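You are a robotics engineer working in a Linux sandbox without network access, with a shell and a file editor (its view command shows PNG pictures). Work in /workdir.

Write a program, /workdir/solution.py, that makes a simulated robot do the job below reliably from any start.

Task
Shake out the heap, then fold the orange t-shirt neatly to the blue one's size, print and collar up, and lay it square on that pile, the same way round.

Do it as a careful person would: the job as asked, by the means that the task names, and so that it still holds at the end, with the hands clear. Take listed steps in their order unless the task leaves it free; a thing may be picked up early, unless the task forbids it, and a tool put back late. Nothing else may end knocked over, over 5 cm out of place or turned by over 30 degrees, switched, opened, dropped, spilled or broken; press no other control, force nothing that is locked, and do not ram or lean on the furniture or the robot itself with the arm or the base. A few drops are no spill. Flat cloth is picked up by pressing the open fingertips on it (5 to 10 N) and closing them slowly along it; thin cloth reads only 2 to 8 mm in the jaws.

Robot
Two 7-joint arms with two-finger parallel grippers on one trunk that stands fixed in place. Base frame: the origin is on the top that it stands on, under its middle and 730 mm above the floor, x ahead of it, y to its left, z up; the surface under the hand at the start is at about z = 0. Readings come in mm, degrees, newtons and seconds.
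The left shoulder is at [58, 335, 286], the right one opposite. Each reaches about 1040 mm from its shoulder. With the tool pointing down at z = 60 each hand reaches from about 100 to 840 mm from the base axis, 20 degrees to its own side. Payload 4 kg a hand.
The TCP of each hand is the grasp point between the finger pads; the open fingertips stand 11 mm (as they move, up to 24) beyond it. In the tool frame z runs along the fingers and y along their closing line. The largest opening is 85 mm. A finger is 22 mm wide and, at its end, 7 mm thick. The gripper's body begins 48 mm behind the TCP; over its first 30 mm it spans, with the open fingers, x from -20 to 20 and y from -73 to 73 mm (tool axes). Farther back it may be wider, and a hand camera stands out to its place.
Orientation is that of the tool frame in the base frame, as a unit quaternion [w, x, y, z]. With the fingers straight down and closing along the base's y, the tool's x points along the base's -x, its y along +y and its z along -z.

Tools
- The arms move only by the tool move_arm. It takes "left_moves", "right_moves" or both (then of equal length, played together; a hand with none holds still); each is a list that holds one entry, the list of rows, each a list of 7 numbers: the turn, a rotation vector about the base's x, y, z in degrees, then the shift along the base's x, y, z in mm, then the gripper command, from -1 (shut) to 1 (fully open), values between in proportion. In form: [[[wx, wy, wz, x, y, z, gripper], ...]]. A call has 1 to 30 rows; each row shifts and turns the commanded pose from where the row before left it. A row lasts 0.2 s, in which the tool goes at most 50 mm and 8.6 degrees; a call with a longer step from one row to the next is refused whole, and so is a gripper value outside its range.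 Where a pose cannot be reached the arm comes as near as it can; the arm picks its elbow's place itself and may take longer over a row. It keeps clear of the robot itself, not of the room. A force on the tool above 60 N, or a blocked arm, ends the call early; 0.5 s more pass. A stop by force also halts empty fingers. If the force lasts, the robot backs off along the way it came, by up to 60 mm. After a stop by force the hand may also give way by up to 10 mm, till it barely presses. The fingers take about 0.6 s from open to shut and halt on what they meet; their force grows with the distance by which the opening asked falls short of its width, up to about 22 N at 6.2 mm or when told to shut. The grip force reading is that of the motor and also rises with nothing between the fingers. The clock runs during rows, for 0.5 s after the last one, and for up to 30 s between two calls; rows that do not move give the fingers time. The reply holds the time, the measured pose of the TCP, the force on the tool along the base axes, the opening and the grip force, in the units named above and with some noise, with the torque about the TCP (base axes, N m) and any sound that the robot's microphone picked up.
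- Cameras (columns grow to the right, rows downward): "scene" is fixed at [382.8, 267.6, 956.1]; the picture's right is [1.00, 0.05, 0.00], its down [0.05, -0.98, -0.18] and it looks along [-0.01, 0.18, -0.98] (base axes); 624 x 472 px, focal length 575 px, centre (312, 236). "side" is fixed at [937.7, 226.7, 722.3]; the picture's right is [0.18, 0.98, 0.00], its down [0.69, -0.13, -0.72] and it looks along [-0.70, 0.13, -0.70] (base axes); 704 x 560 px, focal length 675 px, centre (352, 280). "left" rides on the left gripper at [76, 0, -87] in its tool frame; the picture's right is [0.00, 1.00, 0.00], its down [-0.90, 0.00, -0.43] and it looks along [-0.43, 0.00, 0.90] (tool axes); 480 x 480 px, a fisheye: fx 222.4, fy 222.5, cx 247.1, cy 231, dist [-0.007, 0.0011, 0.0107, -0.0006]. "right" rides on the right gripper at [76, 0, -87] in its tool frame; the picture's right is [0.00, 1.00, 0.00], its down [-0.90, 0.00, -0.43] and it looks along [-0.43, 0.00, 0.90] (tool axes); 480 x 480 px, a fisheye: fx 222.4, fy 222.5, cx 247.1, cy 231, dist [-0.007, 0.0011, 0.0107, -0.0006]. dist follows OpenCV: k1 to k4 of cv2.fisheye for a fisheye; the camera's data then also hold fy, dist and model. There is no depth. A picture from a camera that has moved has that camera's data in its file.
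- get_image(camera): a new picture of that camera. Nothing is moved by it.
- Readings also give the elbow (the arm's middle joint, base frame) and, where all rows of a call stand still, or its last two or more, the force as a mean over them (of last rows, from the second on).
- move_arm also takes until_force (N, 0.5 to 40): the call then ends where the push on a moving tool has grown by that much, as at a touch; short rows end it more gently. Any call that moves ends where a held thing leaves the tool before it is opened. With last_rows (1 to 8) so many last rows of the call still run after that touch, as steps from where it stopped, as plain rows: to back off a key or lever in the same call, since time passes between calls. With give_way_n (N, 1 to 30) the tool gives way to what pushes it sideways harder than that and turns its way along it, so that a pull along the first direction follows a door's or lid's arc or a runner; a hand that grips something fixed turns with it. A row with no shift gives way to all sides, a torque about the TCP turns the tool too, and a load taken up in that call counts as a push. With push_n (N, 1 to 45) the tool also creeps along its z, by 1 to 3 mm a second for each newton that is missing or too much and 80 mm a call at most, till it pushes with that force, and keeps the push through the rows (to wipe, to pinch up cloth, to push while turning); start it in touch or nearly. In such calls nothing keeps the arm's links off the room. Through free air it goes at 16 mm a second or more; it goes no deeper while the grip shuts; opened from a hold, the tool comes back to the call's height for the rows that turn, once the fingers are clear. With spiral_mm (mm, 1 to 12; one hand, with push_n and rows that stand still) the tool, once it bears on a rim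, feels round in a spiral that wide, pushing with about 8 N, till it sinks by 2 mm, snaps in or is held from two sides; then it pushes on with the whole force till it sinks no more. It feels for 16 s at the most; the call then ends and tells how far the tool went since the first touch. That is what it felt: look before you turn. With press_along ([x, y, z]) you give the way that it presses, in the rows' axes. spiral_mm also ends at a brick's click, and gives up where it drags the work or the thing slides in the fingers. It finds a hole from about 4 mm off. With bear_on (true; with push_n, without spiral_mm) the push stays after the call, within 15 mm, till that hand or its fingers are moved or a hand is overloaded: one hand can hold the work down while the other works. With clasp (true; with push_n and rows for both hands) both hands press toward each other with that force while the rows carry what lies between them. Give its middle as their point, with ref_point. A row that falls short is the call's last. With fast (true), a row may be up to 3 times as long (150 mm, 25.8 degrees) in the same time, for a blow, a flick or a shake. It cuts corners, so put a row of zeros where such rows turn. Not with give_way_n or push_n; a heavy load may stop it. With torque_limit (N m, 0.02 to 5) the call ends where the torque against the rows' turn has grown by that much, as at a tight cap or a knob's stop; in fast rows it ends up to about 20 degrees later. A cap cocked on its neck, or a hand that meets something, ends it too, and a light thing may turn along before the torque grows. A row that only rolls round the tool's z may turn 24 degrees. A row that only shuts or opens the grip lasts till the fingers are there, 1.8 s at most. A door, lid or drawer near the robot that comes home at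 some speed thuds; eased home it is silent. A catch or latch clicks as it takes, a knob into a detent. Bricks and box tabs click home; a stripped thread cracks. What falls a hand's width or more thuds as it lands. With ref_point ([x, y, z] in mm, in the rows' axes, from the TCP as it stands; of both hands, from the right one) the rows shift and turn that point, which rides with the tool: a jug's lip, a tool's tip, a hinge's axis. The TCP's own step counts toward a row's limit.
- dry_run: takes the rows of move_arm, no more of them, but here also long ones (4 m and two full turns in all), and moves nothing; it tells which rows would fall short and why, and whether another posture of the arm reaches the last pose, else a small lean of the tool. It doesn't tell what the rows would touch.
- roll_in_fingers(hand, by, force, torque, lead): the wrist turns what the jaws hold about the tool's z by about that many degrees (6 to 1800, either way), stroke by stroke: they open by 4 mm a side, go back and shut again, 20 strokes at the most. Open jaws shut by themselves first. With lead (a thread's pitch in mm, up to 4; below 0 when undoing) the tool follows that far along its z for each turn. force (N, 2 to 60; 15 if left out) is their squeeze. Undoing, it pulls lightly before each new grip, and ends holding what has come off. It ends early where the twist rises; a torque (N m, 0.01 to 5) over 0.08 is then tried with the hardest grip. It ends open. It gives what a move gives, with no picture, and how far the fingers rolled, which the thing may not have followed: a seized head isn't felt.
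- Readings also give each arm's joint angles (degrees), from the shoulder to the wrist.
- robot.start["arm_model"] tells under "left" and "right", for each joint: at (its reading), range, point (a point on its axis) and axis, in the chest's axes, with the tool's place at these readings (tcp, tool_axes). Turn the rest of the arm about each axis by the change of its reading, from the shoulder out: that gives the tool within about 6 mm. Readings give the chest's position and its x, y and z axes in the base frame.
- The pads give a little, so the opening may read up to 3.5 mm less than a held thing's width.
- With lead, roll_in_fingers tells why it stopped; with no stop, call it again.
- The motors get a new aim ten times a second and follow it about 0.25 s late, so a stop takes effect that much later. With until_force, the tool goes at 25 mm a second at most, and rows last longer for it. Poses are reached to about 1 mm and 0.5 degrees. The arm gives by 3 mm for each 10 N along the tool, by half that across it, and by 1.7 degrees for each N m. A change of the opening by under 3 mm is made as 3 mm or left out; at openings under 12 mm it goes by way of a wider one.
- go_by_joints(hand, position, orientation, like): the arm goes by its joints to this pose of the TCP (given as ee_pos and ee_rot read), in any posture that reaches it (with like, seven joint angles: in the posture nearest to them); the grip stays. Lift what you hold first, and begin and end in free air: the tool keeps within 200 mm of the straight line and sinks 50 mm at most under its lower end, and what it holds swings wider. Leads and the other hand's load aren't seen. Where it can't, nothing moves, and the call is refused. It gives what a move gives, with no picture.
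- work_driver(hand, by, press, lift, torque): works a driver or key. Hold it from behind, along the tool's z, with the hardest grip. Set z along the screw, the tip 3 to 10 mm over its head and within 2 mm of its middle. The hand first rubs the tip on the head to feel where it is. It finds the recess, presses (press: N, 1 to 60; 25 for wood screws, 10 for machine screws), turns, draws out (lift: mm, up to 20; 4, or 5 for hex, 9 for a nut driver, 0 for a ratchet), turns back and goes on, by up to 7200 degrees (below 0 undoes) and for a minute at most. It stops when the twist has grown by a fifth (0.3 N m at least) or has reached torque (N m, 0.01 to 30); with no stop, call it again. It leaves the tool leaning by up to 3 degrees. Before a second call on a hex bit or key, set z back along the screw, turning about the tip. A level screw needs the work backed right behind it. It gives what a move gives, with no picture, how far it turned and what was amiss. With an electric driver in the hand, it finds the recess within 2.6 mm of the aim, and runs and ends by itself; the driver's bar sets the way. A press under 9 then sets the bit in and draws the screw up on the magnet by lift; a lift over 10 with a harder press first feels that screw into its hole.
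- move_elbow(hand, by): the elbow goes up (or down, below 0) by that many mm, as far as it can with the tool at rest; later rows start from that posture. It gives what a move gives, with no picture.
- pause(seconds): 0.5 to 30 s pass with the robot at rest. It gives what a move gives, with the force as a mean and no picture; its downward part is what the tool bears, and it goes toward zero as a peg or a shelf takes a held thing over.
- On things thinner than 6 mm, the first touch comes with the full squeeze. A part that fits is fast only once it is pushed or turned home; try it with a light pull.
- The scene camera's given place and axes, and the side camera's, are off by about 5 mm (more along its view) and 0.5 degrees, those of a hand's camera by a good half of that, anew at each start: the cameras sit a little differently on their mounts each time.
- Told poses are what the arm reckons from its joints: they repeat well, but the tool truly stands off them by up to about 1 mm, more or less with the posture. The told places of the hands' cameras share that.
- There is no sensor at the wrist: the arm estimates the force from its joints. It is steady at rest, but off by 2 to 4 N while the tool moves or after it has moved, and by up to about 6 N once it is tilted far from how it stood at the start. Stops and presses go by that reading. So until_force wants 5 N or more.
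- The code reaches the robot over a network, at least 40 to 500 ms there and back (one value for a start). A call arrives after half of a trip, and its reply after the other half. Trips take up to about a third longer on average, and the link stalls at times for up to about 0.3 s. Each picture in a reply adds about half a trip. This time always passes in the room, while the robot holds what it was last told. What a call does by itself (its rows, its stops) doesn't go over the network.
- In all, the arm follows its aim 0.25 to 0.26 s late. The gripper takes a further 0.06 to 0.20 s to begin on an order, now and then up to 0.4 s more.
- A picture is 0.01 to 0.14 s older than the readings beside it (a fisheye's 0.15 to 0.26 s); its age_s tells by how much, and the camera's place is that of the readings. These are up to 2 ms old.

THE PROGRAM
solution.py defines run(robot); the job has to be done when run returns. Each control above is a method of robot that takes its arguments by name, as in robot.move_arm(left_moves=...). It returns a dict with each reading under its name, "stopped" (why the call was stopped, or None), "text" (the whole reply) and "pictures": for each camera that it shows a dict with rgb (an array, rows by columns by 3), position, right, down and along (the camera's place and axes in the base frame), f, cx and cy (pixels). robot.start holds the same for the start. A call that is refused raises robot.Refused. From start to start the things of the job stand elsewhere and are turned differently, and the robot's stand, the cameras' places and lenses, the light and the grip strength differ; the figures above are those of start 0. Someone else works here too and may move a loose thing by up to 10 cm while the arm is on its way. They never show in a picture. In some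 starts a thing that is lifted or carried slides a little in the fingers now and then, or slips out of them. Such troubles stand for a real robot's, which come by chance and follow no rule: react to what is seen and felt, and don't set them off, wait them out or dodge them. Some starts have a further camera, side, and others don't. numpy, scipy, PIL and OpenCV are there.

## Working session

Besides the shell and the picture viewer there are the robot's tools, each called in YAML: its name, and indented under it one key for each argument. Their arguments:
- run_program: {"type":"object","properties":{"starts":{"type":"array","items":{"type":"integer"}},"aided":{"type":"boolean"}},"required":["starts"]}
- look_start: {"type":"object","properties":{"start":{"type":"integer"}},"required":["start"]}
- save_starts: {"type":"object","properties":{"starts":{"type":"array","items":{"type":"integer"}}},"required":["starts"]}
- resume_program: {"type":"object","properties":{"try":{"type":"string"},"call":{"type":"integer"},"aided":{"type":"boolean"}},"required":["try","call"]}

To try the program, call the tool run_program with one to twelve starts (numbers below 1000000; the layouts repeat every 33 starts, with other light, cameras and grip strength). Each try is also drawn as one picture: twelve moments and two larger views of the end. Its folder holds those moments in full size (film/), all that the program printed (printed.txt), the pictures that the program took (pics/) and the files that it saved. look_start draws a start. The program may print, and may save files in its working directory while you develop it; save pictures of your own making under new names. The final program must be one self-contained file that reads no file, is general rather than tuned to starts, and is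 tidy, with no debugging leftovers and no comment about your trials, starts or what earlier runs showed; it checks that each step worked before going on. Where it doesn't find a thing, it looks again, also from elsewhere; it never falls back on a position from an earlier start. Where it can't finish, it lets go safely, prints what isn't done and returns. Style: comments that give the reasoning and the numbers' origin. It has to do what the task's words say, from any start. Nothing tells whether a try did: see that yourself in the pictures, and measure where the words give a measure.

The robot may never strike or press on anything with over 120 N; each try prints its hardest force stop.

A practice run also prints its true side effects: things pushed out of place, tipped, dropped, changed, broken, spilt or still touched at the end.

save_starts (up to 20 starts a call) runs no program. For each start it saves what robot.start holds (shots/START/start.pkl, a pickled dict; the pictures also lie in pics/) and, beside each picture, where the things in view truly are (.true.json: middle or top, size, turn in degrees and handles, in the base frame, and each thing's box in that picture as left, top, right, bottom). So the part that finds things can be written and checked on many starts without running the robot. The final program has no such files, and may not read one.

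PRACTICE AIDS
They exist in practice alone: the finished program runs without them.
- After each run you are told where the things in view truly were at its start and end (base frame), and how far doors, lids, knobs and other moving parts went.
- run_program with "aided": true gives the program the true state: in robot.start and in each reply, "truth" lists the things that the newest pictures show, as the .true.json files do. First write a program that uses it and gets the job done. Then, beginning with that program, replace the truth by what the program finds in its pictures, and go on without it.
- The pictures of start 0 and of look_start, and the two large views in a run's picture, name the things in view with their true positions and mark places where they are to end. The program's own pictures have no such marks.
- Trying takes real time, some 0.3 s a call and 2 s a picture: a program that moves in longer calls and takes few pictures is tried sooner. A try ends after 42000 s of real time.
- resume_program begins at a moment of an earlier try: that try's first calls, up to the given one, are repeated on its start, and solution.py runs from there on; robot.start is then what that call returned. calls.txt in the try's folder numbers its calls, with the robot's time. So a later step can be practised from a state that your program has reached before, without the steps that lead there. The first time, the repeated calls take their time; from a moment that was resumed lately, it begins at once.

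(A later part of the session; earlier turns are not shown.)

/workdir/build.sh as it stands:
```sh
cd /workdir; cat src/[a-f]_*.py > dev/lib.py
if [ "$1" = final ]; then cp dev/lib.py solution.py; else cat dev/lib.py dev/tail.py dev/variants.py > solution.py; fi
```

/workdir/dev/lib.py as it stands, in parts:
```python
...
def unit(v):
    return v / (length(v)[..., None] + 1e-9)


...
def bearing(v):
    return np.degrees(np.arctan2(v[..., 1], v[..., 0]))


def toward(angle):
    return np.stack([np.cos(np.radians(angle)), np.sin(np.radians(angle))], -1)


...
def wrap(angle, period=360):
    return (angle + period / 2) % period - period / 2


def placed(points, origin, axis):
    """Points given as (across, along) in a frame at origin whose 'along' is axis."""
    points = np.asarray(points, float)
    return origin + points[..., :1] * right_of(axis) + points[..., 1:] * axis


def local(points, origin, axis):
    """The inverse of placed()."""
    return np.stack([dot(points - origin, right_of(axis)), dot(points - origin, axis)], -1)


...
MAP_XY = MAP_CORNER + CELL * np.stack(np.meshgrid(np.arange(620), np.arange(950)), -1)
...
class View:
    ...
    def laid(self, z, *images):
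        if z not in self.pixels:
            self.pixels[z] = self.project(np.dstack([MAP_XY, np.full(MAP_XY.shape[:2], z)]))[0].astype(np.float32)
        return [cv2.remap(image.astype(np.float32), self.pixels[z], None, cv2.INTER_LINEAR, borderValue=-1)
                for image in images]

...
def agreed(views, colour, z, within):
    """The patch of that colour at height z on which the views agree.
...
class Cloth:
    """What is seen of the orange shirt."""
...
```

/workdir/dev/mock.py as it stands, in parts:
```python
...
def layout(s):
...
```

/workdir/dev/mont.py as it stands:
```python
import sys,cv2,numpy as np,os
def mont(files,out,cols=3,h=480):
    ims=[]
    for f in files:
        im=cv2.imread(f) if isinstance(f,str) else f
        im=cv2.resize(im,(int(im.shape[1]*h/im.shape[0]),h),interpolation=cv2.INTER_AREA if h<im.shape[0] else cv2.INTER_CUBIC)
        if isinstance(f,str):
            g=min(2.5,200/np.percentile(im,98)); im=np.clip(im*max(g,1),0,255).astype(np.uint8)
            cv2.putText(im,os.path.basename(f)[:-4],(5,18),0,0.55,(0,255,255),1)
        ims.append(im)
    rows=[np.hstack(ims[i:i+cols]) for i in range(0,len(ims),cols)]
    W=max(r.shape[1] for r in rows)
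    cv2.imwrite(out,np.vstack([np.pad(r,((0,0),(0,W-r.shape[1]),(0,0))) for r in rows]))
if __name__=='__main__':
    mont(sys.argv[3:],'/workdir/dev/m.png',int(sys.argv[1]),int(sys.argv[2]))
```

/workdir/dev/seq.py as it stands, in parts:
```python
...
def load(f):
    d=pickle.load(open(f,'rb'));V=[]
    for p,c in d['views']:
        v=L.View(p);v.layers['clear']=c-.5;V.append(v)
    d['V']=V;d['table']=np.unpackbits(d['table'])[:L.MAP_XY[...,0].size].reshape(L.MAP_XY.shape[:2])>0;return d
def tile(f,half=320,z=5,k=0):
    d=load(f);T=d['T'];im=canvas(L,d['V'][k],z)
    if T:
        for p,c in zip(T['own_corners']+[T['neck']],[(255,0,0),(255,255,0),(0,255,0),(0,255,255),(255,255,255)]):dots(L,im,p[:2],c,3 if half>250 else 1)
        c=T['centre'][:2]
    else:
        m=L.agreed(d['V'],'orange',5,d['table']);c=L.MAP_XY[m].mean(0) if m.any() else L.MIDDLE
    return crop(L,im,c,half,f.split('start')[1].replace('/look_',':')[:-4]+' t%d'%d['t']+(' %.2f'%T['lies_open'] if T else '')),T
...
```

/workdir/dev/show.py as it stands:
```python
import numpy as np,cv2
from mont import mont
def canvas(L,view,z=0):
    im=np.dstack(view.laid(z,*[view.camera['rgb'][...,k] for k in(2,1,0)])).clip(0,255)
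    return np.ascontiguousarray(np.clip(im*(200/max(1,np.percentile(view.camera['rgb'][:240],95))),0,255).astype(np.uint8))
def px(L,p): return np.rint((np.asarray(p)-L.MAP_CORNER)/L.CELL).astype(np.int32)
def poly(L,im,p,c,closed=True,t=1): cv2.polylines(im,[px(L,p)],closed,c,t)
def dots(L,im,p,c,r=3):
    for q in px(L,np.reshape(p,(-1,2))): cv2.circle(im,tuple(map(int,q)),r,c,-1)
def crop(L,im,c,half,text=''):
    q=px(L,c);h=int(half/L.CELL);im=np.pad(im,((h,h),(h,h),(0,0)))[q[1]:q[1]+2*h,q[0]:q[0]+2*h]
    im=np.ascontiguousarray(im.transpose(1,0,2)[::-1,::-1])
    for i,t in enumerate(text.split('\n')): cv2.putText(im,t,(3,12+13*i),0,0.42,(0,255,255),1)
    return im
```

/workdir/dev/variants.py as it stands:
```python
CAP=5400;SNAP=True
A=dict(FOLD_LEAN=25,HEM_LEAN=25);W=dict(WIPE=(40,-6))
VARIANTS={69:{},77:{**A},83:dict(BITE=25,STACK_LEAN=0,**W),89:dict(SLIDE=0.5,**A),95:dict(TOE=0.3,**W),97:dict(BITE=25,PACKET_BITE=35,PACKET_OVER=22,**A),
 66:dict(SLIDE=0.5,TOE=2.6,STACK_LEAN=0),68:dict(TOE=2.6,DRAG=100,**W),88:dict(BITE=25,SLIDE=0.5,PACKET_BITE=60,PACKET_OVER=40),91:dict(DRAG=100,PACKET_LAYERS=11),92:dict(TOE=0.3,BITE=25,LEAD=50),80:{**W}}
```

View /workdir/dev/m1.png

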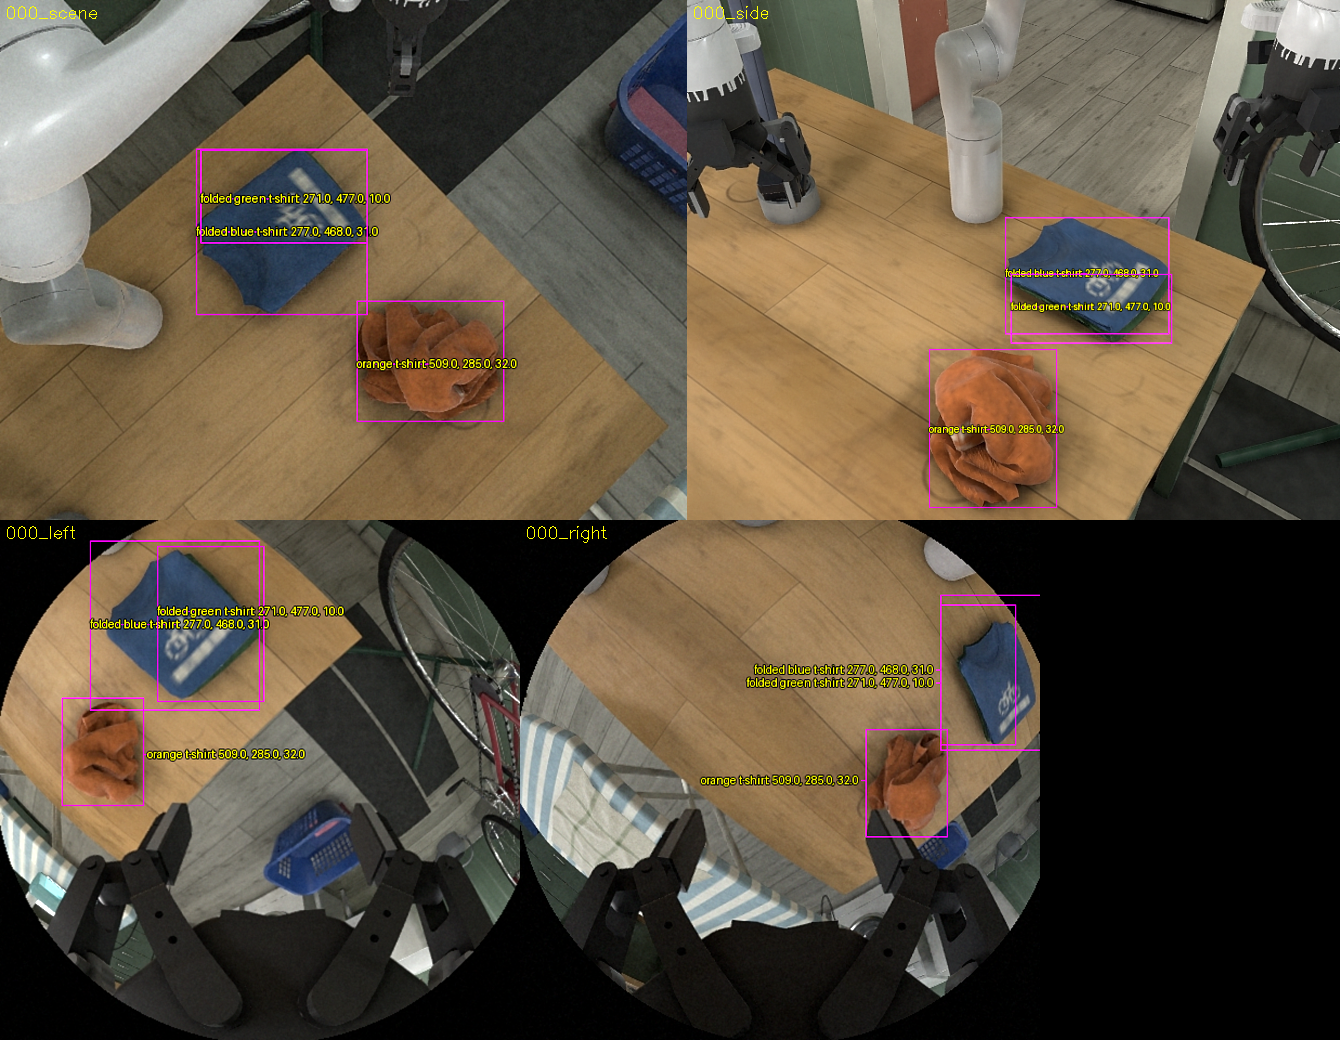

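View /workdir/dev/m.png

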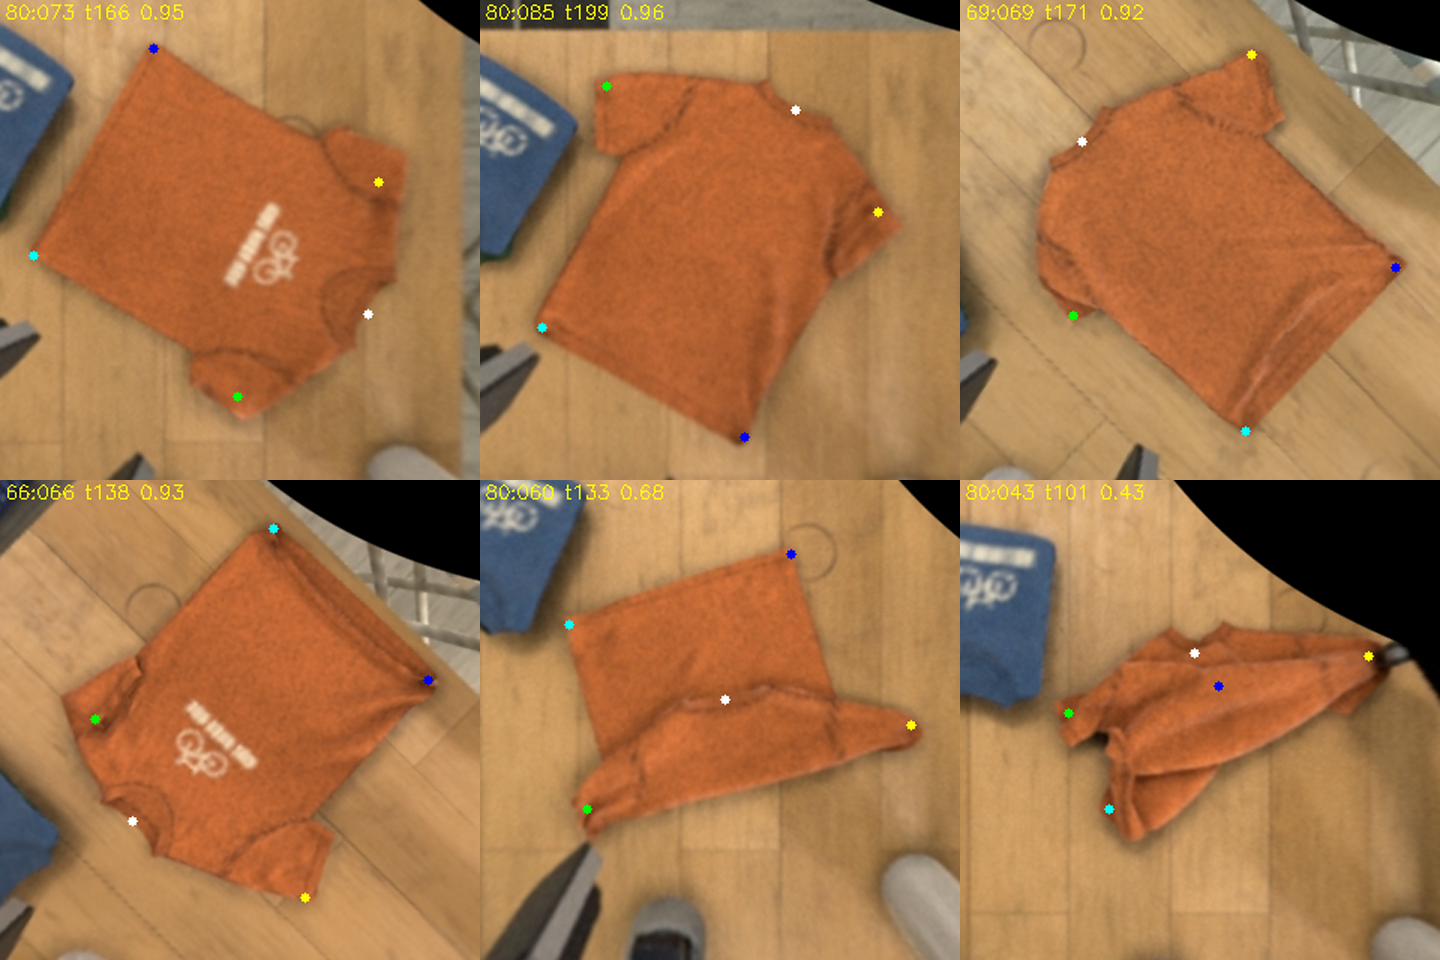

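```bash
cd /workdir/dev && cat > lay.py <<'E'
import sys,json,pickle,numpy as np,cv2,lib as L
from mock import layout
from mont import mont
ims=[];out={}
for s in range(33):
    d,t,hd,a,b,u=layout(s);ax=L.toward(hd)
    B=t['folded blue t-shirt'];O=t['orange t-shirt']
    loc=lambda p:L.local(np.array(p[:2],float),0,ax)
    oth={k:(np.rint(loc(v.get('centre',v.get('top',[0,0])))-(b,u)).astype(int).tolist(),v.get('size'),int(L.wrap(v.get('yaw',0)-hd))) for k,v in t.items() if 't-shirt' not in k}
    print(s,hd,int(a),int(b),int(u),'pile',np.rint(loc(B['centre'])-(b,u)),int(L.wrap(B['yaw']+90-hd)),'heap',np.rint(loc(O['centre'])-(b,u)),oth if s<12 else '')
    im=np.full((330,330,3),255,np.uint8);px=lambda q:np.rint(np.c_[165-q[:,1]/4.5,250-q[:,0]/4.5]).astype(np.int32)
    cv2.fillPoly(im,[px(L.placed([(a,u-1200),(b,u-1200),(b,u),(a,u)],0,ax))],(190,220,235))
    cv2.fillPoly(im,[px(L.placed([(b+15,u-1200),(b+300,u-1200),(b+300,u),(b+15,u)],0,ax))],(255,220,200))
    cv2.fillPoly(im,[px(L.placed(np.array([(-1,-1),(1,-1),(1,1),(-1,1)])*(94,114),np.array(B['centre'][:2]),L.toward(B['yaw']+90)))],(200,100,0))
    cv2.circle(im,tuple(map(int,px(np.array([O['centre'][:2]]))[0])),20,(0,120,255),1)
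    for q in((60,330),(60,-330),(0,0)):
        c=tuple(map(int,px(np.array([q]))[0]));cv2.circle(im,c,10,(0,0,0),-1)
        if q[0]:cv2.circle(im,c,int(712/4.5),(0,160,0),1);cv2.circle(im,c,int(270/4.5),(0,0,200),1)
    if s==0: cv2.polylines(im,[px(L.placed(L.SHIRT,np.array([600,400]),L.toward(0)))],True,(0,0,0))
    cv2.putText(im,str(s),(3,25),0,.9,(0,0,0),2);ims.append(im)
mont(ims,'m.png',7,250)
E
sh ../build.sh; python3 lay.py
```

```text
0 45 -339 466 760 pile [-602. -234.] 178 heap [-308. -199.] {}
1 45 -435 360 858 pile [-614. -204.] -179 heap [-376. -160.] {'linen napkin': ([191, -540], None, -45)}
2 45 -337 463 862 pile [-624. -282.] -161 heap [-328. -181.] {}
3 45 -282 516 864 pile [-602. -274.] 154 heap [-332. -214.] {}
4 45 -436 369 803 pile [-590. -217.] -173 heap [-373. -150.] {'linen napkin': ([182, -536], None, -45)}
5 0 -394 426 812 pile [-603. -304.] 166 heap [-331. -227.] {'linen napkin': ([176, -544], None, 0), 'iron': ([174, -82], [280.0, 115.0, 151.0], -180)}
6 -45 -432 364 875 pile [-627. -250.] 173 heap [-301. -197.] {}
7 0 -388 416 614 pile [-612. -288.] 166 heap [-346. -182.] {'iron heat dial': ([184, -99], None, 0)}
8 -45 -486 319 861 pile [-583. -223.] 177 heap [-395. -165.] {}
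9 0 -386 418 806 pile [-610. -182.] -175 heap [-394. -242.] {}
10 -45 -387 414 719 pile [-595. -263.] -177 heap [-376. -226.] {}
11 45 -278 519 907 pile [-619. -231.] -171 heap [-314. -198.] {}
12 45 -441 362 762 pile [-606. -214.] 176 heap [-376. -276.] 
13 45 -435 370 759 pile [-636. -170.] -167 heap [-392. -171.] 
14 0 -386 422 714 pile [-653. -216.] 171 heap [-339. -205.] 
15 -45 -436 363 756 pile [-629. -204.] -175 heap [-327. -197.] 
16 0 -380 420 756 pile [-632. -174.] 166 heap [-409. -181.] 
17 45 -285 519 707 pile [-622. -158.] -173 heap [-371. -224.] 
18 0 -386 418 708 pile [-636. -274.] -176 heap [-381. -169.] 
19 -45 -486 316 913 pile [-641. -286.] 177 heap [-306. -162.] 
20 0 -384 428 612 pile [-621. -233.] 173 heap [-340. -177.] 
21 0 -396 418 762 pile [-639. -193.] -176 heap [-304. -210.] 
22 45 -336 468 813 pile [-658. -220.] 173 heap [-400. -140.] 
23 45 -285 528 767 pile [-652. -185.] -165 heap [-392. -160.] 
24 -45 -335 468 810 pile [-614. -283.] -146 heap [-325. -253.] 
25 45 -335 462 708 pile [-611. -154.] -180 heap [-305. -196.] 
26 45 -333 466 818 pile [-641. -250.] 163 heap [-317. -148.] 
27 45 -332 465 854 pile [-612. -175.] -163 heap [-307. -163.] 
28 45 -436 366 753 pile [-617. -271.] 151 heap [-295. -170.] 
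29 45 -292 513 712 pile [-595. -221.] -161 heap [-387. -165.] 
30 45 -336 472 709 pile [-654. -234.] -175 heap [-332. -173.] 
31 45 -284 521 813 pile [-665. -288.] -175 heap [-305. -169.] 
32 0 -396 412 708 pile [-603. -279.] -154 heap [-397. -196.] 
```

View /workdir/dev/m.png

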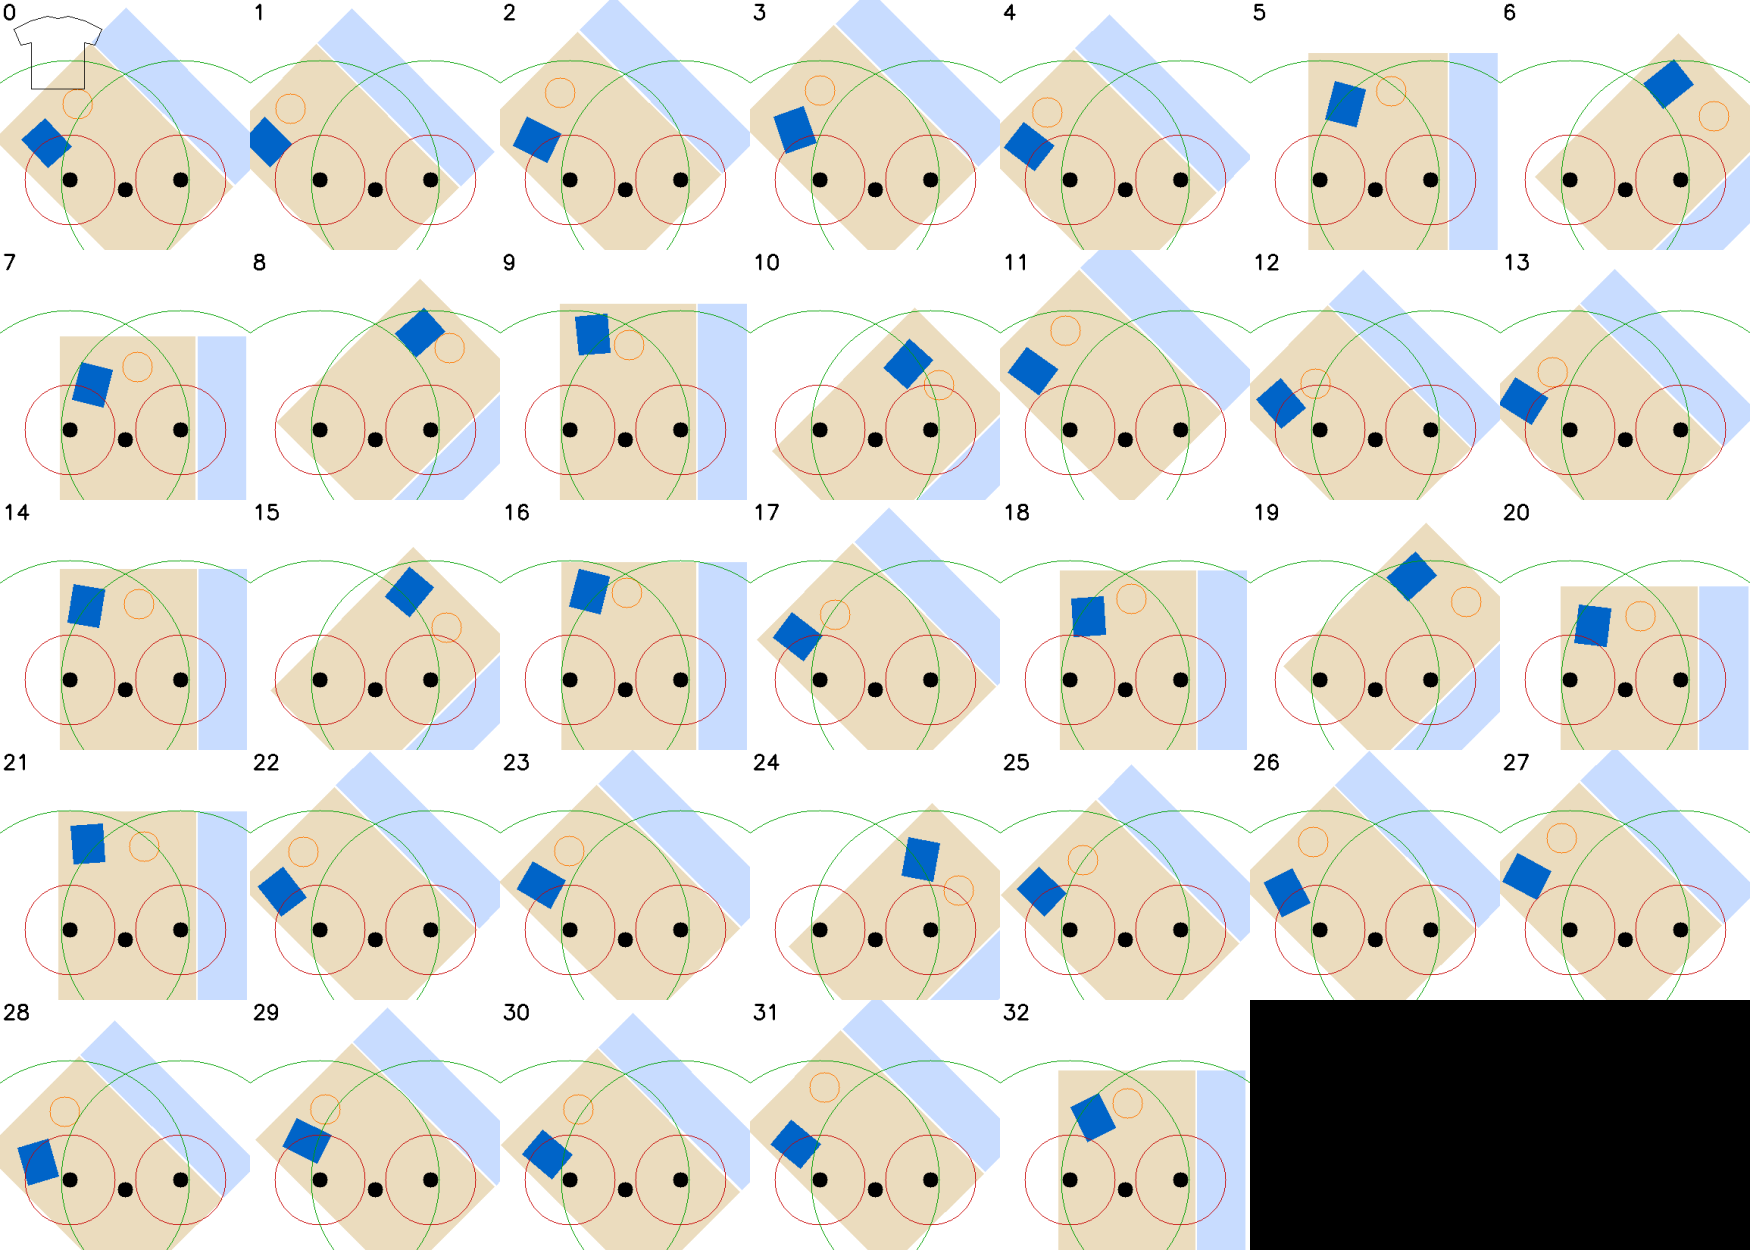

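```bash
cd /workdir/dev && cat > t4.py <<'E'
from seq import *
from mock import layout
ims=[]
for s in (66,69,80,89,91,92,95,97,77):
    d0,t,hd,a,b,u=layout(s%33);ax=L.toward(hd);b=415+50*round((b-415)/50)
    fs=sorted(glob.glob(f'../runs/006_start{s}/look_*.pkl'))
    row=[]
    for f in fs[:3]:
        d=load(f)
        for v in d['V']:
            rgb=cv2.GaussianBlur(np.asarray(v.camera['rgb'],np.float32),(0,0),.8)+3
            wood=(v.layers['wood']>0)&(v.layers['clear']>0)
            pale=np.log(rgb[...,2]/np.median(rgb[...,2][wood]))
            p,c=v.laid(131,pale,v.layers['clear']);q=L.local(L.MAP_XY,0,ax)
            r=[]
            for m in ((q[...,0]>b+30)&(q[...,0]<b+130)&(q[...,1]<u)&(q[...,1]>u-1200),(q[...,0]<b-830)&(q[...,0]>b-930)&(q[...,1]<u),(q[...,1]>u+30)&(q[...,1]<u+130)&(q[...,0]<b)&(q[...,0]>b-800)):
                m=m&(c>0);r.append('%2d/%2d'%(100*(p[m]>.5).mean(),100*(p[m]>.35).mean()) if m.sum()>1000 else '  -  ')
            row.append(' '.join(r))
    e=[]
    for f in (fs[1],fs[2],fs[-1]):
        q=L.local(L.MAP_XY[load(f)['table']],0,ax);e.append([int(q[abs(q[:,1]-k)<10,0].max()-b) for k in(-100,100,300,500)])
    print(s,' | '.join(row),e)
    if s in(66,80,91):
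        d=load(fs[1])
        for k in(0,1):
            im=canvas(L,d['V'][k],131);poly(L,im,L.placed([(b,-400),(b,u),(b-800,u),(b-800,-400)],0,ax),(0,0,255));ims.append(crop(L,im,(380,0),650))
mont(ims,'m.png',3,480)
E
python3 t4.py; cat ../runs/006*/log.txt | grep '    !' | sed 's/[0-9.]\+/N/g' | cut -c1-200 | sort | uniq -c | sort -rn | head -20
cat > t5.py <<'E'
from seq import *
im=np.full((1000,1200,3),255,np.uint8)
for x in range(-300,301,50):cv2.line(im,(600+2*x,0),(600+2*x,1000),(220,220,220))
for y in range(0,451,50):cv2.line(im,(0,940-2*y),(1200,940-2*y),(220,220,220));cv2.putText(im,str(y),(0,940-2*y),0,.5,(0,0,0))
for (s,n),c in zip(((80,85),(80,73),(69,69),(66,66)),((255,0,0),(0,160,0),(0,0,255),(200,0,200))):
    d=load(f'../runs/006_start{s}/look_{n:03d}.pkl');C=L.Cloth(d['V'],L.agreed(d['V'],'orange',4,d['table']),4);T=d['T']
    h=np.array(T['own_corners'])[:,:2];o=h[:2].mean(0);a=L.unit(np.array(T['neck'][:2])-o)
    q=L.local(C.rim,o,a);cv2.polylines(im,[np.rint(np.c_[600+2*q[:,0],940-2*q[:,1]]).astype(np.int32)],True,c,1)
    print(s,n,L.local(h,o,a).round(),L.local(np.array(T['neck'][:2]),o,a).round(),L.local(C.origin,o,a).round(),L.wrap(L.bearing(a)-L.bearing(C.axis)))
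cv2.imwrite('m1.png',im)
E
python3 t5.py
```

```text
66 99/99  0/ 1  0/ 1 | 97/100   -     -   | 93/95   -    0/ 4 | 96/99   -     -   | 91/97  0/ 0  0/ 0 | 96/99  0/23  0/ 1 [[-5, -3, -2, -5], [-5, -3, -3, -3], [-3, -3, -3, -3]]
69   -    0/ 1  0/ 0 | 86/89   -     -   | 95/98   -    0/ 3 | 90/97   -     -   | 81/90  0/ 0  0/ 0 | 95/97  0/10  0/ 2 [[-8, -1, 5, 4], [-8, 0, 1, 1], [2, 2, 2, 1]]
80 99/100  0/ 2   -   | 93/97   -     -   |   -    0/ 0  0/ 1 | 96/98   -    3/ 8 | 92/93  0/ 0  0/ 2 | 97/99  3/ 9  0/ 2 [[-3, 3, 5, 1], [-1, 3, 3, -1], [-5, -1, 1, -1]]
89   -    0/ 1  0/ 0 | 90/95   -    0/ 0 | 99/99   -    1/12 | 95/99   -     -   |   -    0/ 0  0/ 3 | 99/99  0/13  1/ 6 [[-3, -3, -3, -3], [-3, -3, -3, -3], [-4, -4, -4, -4]]
91   -     -    1/ 5 | 96/99   -     -   | 94/95   -   12/23 | 97/99   -     -   |   -     -    0/ 2 | 98/99  3/27  0/ 1 [[-3, -2, -3, -5], [-3, -3, -3, -5], [-5, -3, -3, -3]]
92 100/100  0/ 0  0/ 3 | 95/99   -     -   | 96/98   -    0/ 0 | 98/99   -     -   | 90/92  0/ 0  0/ 2 | 97/98  0/ 1  0/ 2 [[1, 1, 1, 0], [1, 0, 0, -1], [1, 0, -1, -1]]
95   -    0/ 0  0/ 0 | 96/99   -    0/ 0 | 99/99   -    7/17 | 99/99   -     -   |   -    0/ 0  0/ 0 | 99/100  1/ 9  0/ 1 [[-3, -1, 1, 2], [-4, -3, -4, -8], [-3, -1, -1, -5]]
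97   -     -    1/ 2 | 89/93   -     -   | 98/99   -    0/ 7 | 96/99   -     -   | 88/90  0/ 0  0/ 0 | 93/97  1/15  0/ 4 [[-1, 0, 1, 2], [-1, 0, 1, 1], [2, 2, 1, 1]]
77   -    0/ 1  0/ 0 | 59/71   -     -   | 96/99   -    0/ 0 | 80/89   -     -   | 92/96  0/ 0  0/ 0 | 97/99  0/13  0/ 2 [[1, 0, -1, -3], [1, 1, 0, 0], [-4, -1, -1, -1]]
    459     ! stops so far: N, the hardest at N N
80 85 [[ 153.    2.]
 [-153.   -2.]
 [-235.  320.]
 [ 163.  350.]] [  0. 416.] [ -7. -13.] -0.7870724870262507
80 73 [[-160.   -1.]
 [ 160.    1.]
 [ 184.  331.]
 [-159.  347.]] [ -0. 424.] [ -1. -10.] -0.05766037134011981
69 69 [[ 148.   -4.]
 [-148.    4.]
 [-183.  279.]
 [ 236.  326.]] [  0. 422.] [ -0. -10.] 0.5933803530114119
66 66 [[-145.   -2.]
 [ 145.    2.]
 [ 132.  349.]
 [-235.  318.]] [  0. 409.] [ 19. -17.] -6.448074078162506
```

View /workdir/dev/m.png

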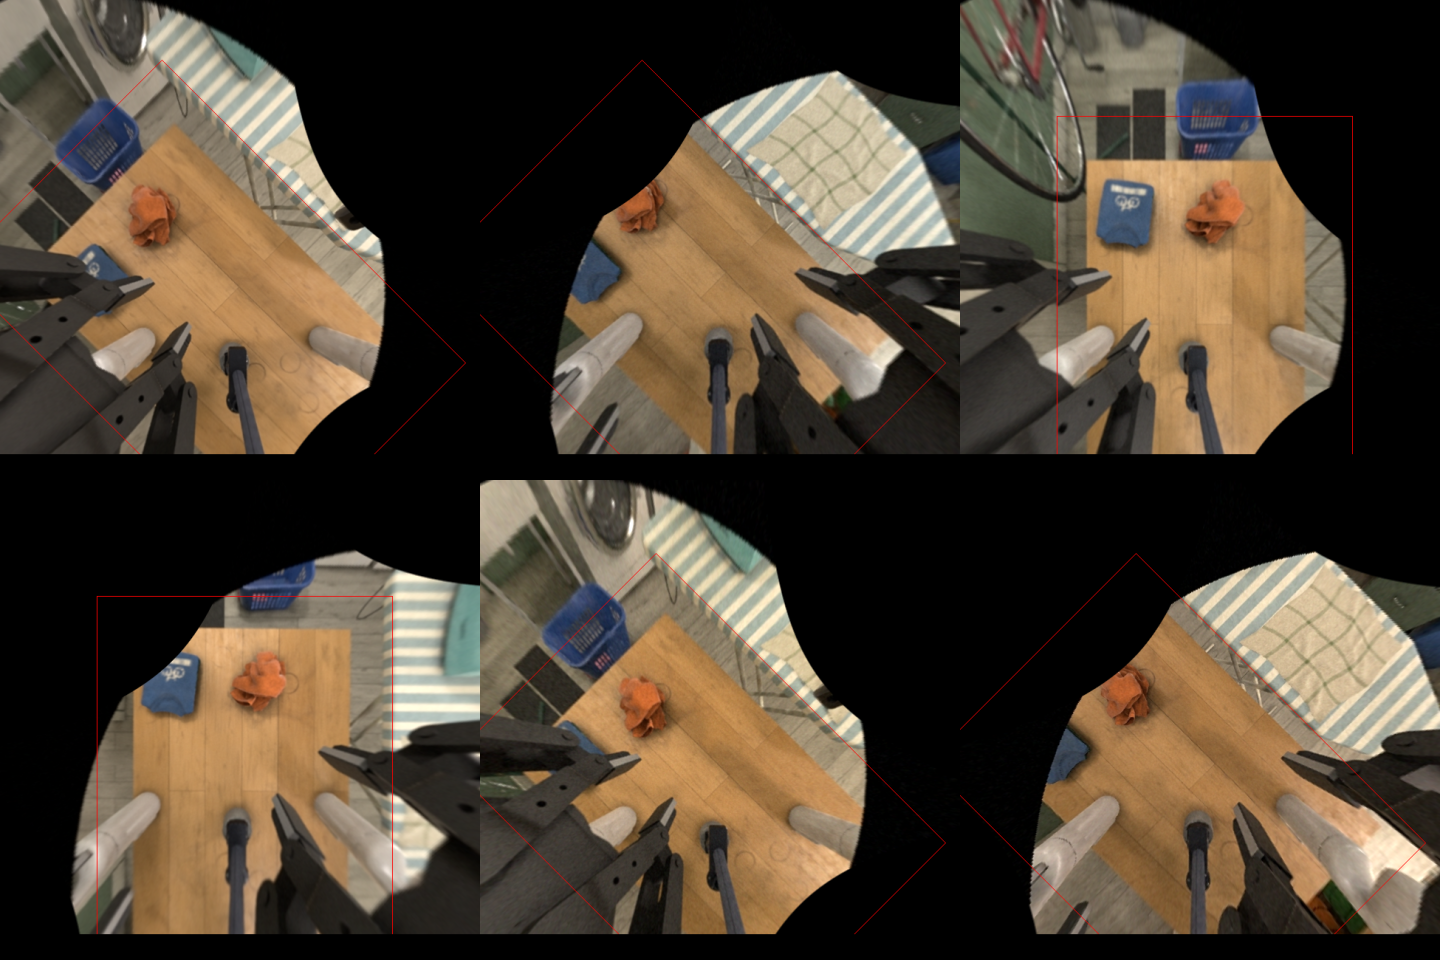

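View /workdir/dev/m1.png

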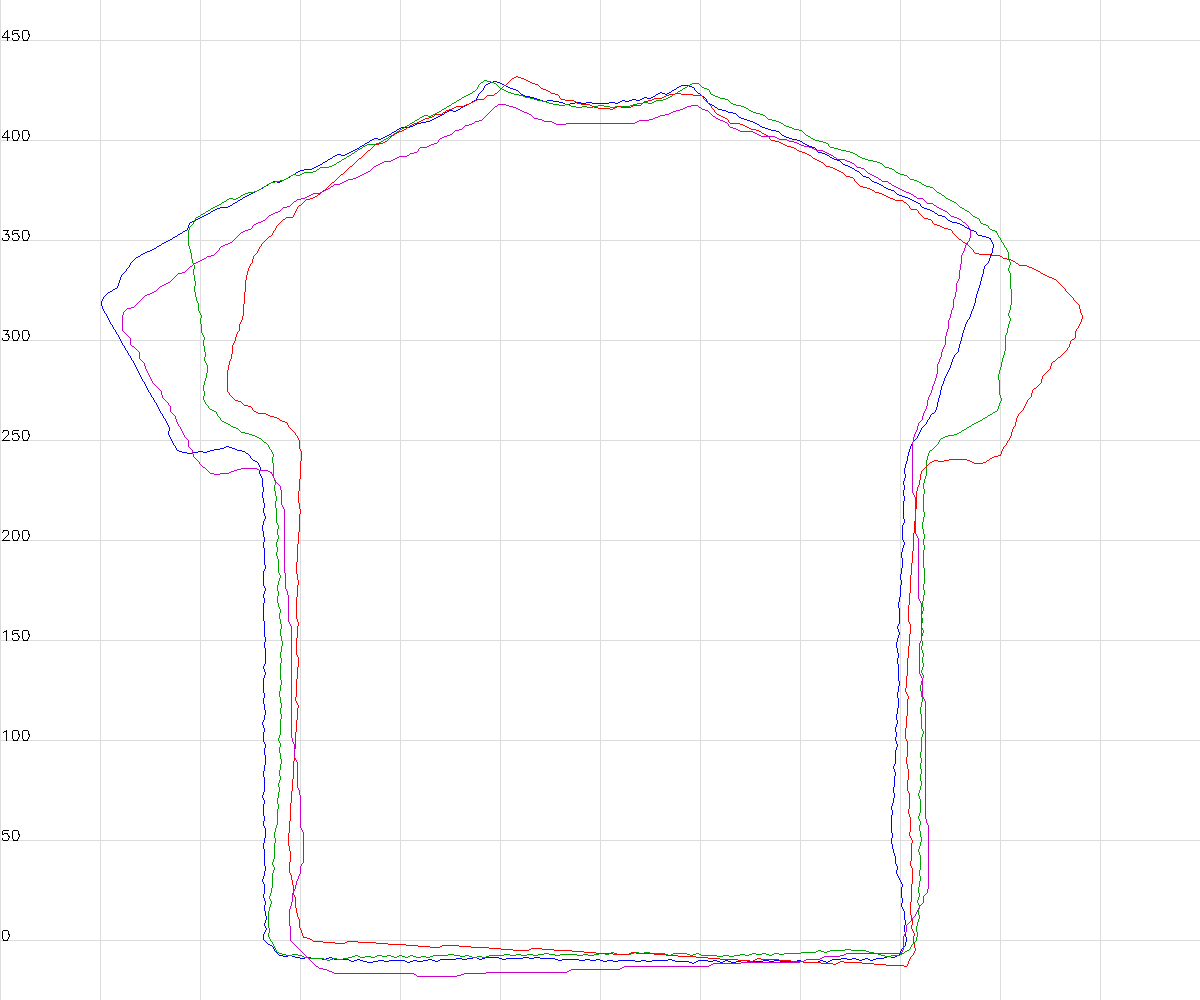

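```bash
cd /workdir/dev && python3 - <<'E'
import pickle,json,glob,numpy as np,lib as L
from mock import layout
seen={}
for s in range(33):
    d,t,hd,a,b,u=layout(s);ax=L.toward(hd)
    if s in(6,8,10,24,5,7,1,3):print(s,hd,d['left_ee_pos'],d['right_ee_pos'],list(d['pictures']),[np.rint(d['pictures'][c]['position']) for c in d['pictures'] if c in('side','scene')])
    for k,v in t.items():
        if 't-shirt' not in k: seen.setdefault(k,[]).append((s,np.rint(L.local(np.array(v.get('centre',v.get('top'))[:2],float),0,ax)-(b,u)).tolist(),v.get('foot_top_z')))
for k,v in seen.items():print(k,v[:4])
E
python3 mont.py 3 440 ../shots/24/pics/000_left.png ../shots/24/pics/000_scene.png $(ls ../shots/{24,10,6,15,8,19}/pics/000_side.png 2>/dev/null | head -2) ../shots/1/pics/000_left.png ../shots/5/pics/000_left.png
```

```text
1 45 [404.5, 610.2, 326.9] [375.4, 27.3, 355.1] ['scene', 'right', 'left', 'side'] [array([650., 358., 935.]), array([658., 912., 624.])]
3 45 [434.6, 615.4, 294.2] [372.5, 52.9, 296.3] ['scene', 'right', 'left', 'side'] [array([592., 389., 924.]), array([1003., -335.,  830.])]
5 0 [439.2, 135.1, 317.6] [463.7, -283.4, 335.8] ['scene', 'right', 'left', 'side'] [array([ 663., -117.,  875.]), array([1180.,  397.,  824.])]
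6 -45 [541.7, -39.2, 298.3] [429.3, -566.5, 328.1] ['scene', 'right', 'left', 'side'] [array([ 443., -347.,  948.]), array([1094.,  -90.,  575.])]
7 0 [368.7, 76.2, 328.5] [412.0, -204.5, 355.9] ['scene', 'right', 'left', 'side'] [array([  26., -116.,  831.]), array([1200., -100.,  703.])]
8 -45 [457.4, -51.5, 373.0] [420.8, -529.1, 372.3] ['scene', 'right', 'left', 'side'] [array([ 732., -218.,  890.]), array([ 966., -871.,  982.])]
10 -45 [455.8, -58.4, 373.1] [352.9, -516.7, 368.3] ['scene', 'right', 'left', 'side'] [array([ 656., -260.,  908.]), array([  66., -604.,  807.])]
24 -45 [459.6, -3.1, 372.7] [434.8, -614.0, 299.5] ['scene', 'right', 'left', 'side'] [array([ 325., -291.,  996.]), array([1059., -485.,  686.])]
linen napkin [(1, [191.0, -540.0], None), (4, [182.0, -536.0], None), (5, [176.0, -544.0], None), (12, [190.0, -544.0], None)]
iron [(5, [174.0, -82.0], [130.0, 281.0]), (14, [178.0, -84.0], [130.0, 281.0]), (15, [187.0, -76.0], [130.0, 281.0]), (16, [180.0, -76.0], [130.0, 281.0])]
iron heat dial [(7, [184.0, -99.0], None), (14, [178.0, -99.0], None), (15, [187.0, -92.0], None), (16, [180.0, -91.0], None)]
```

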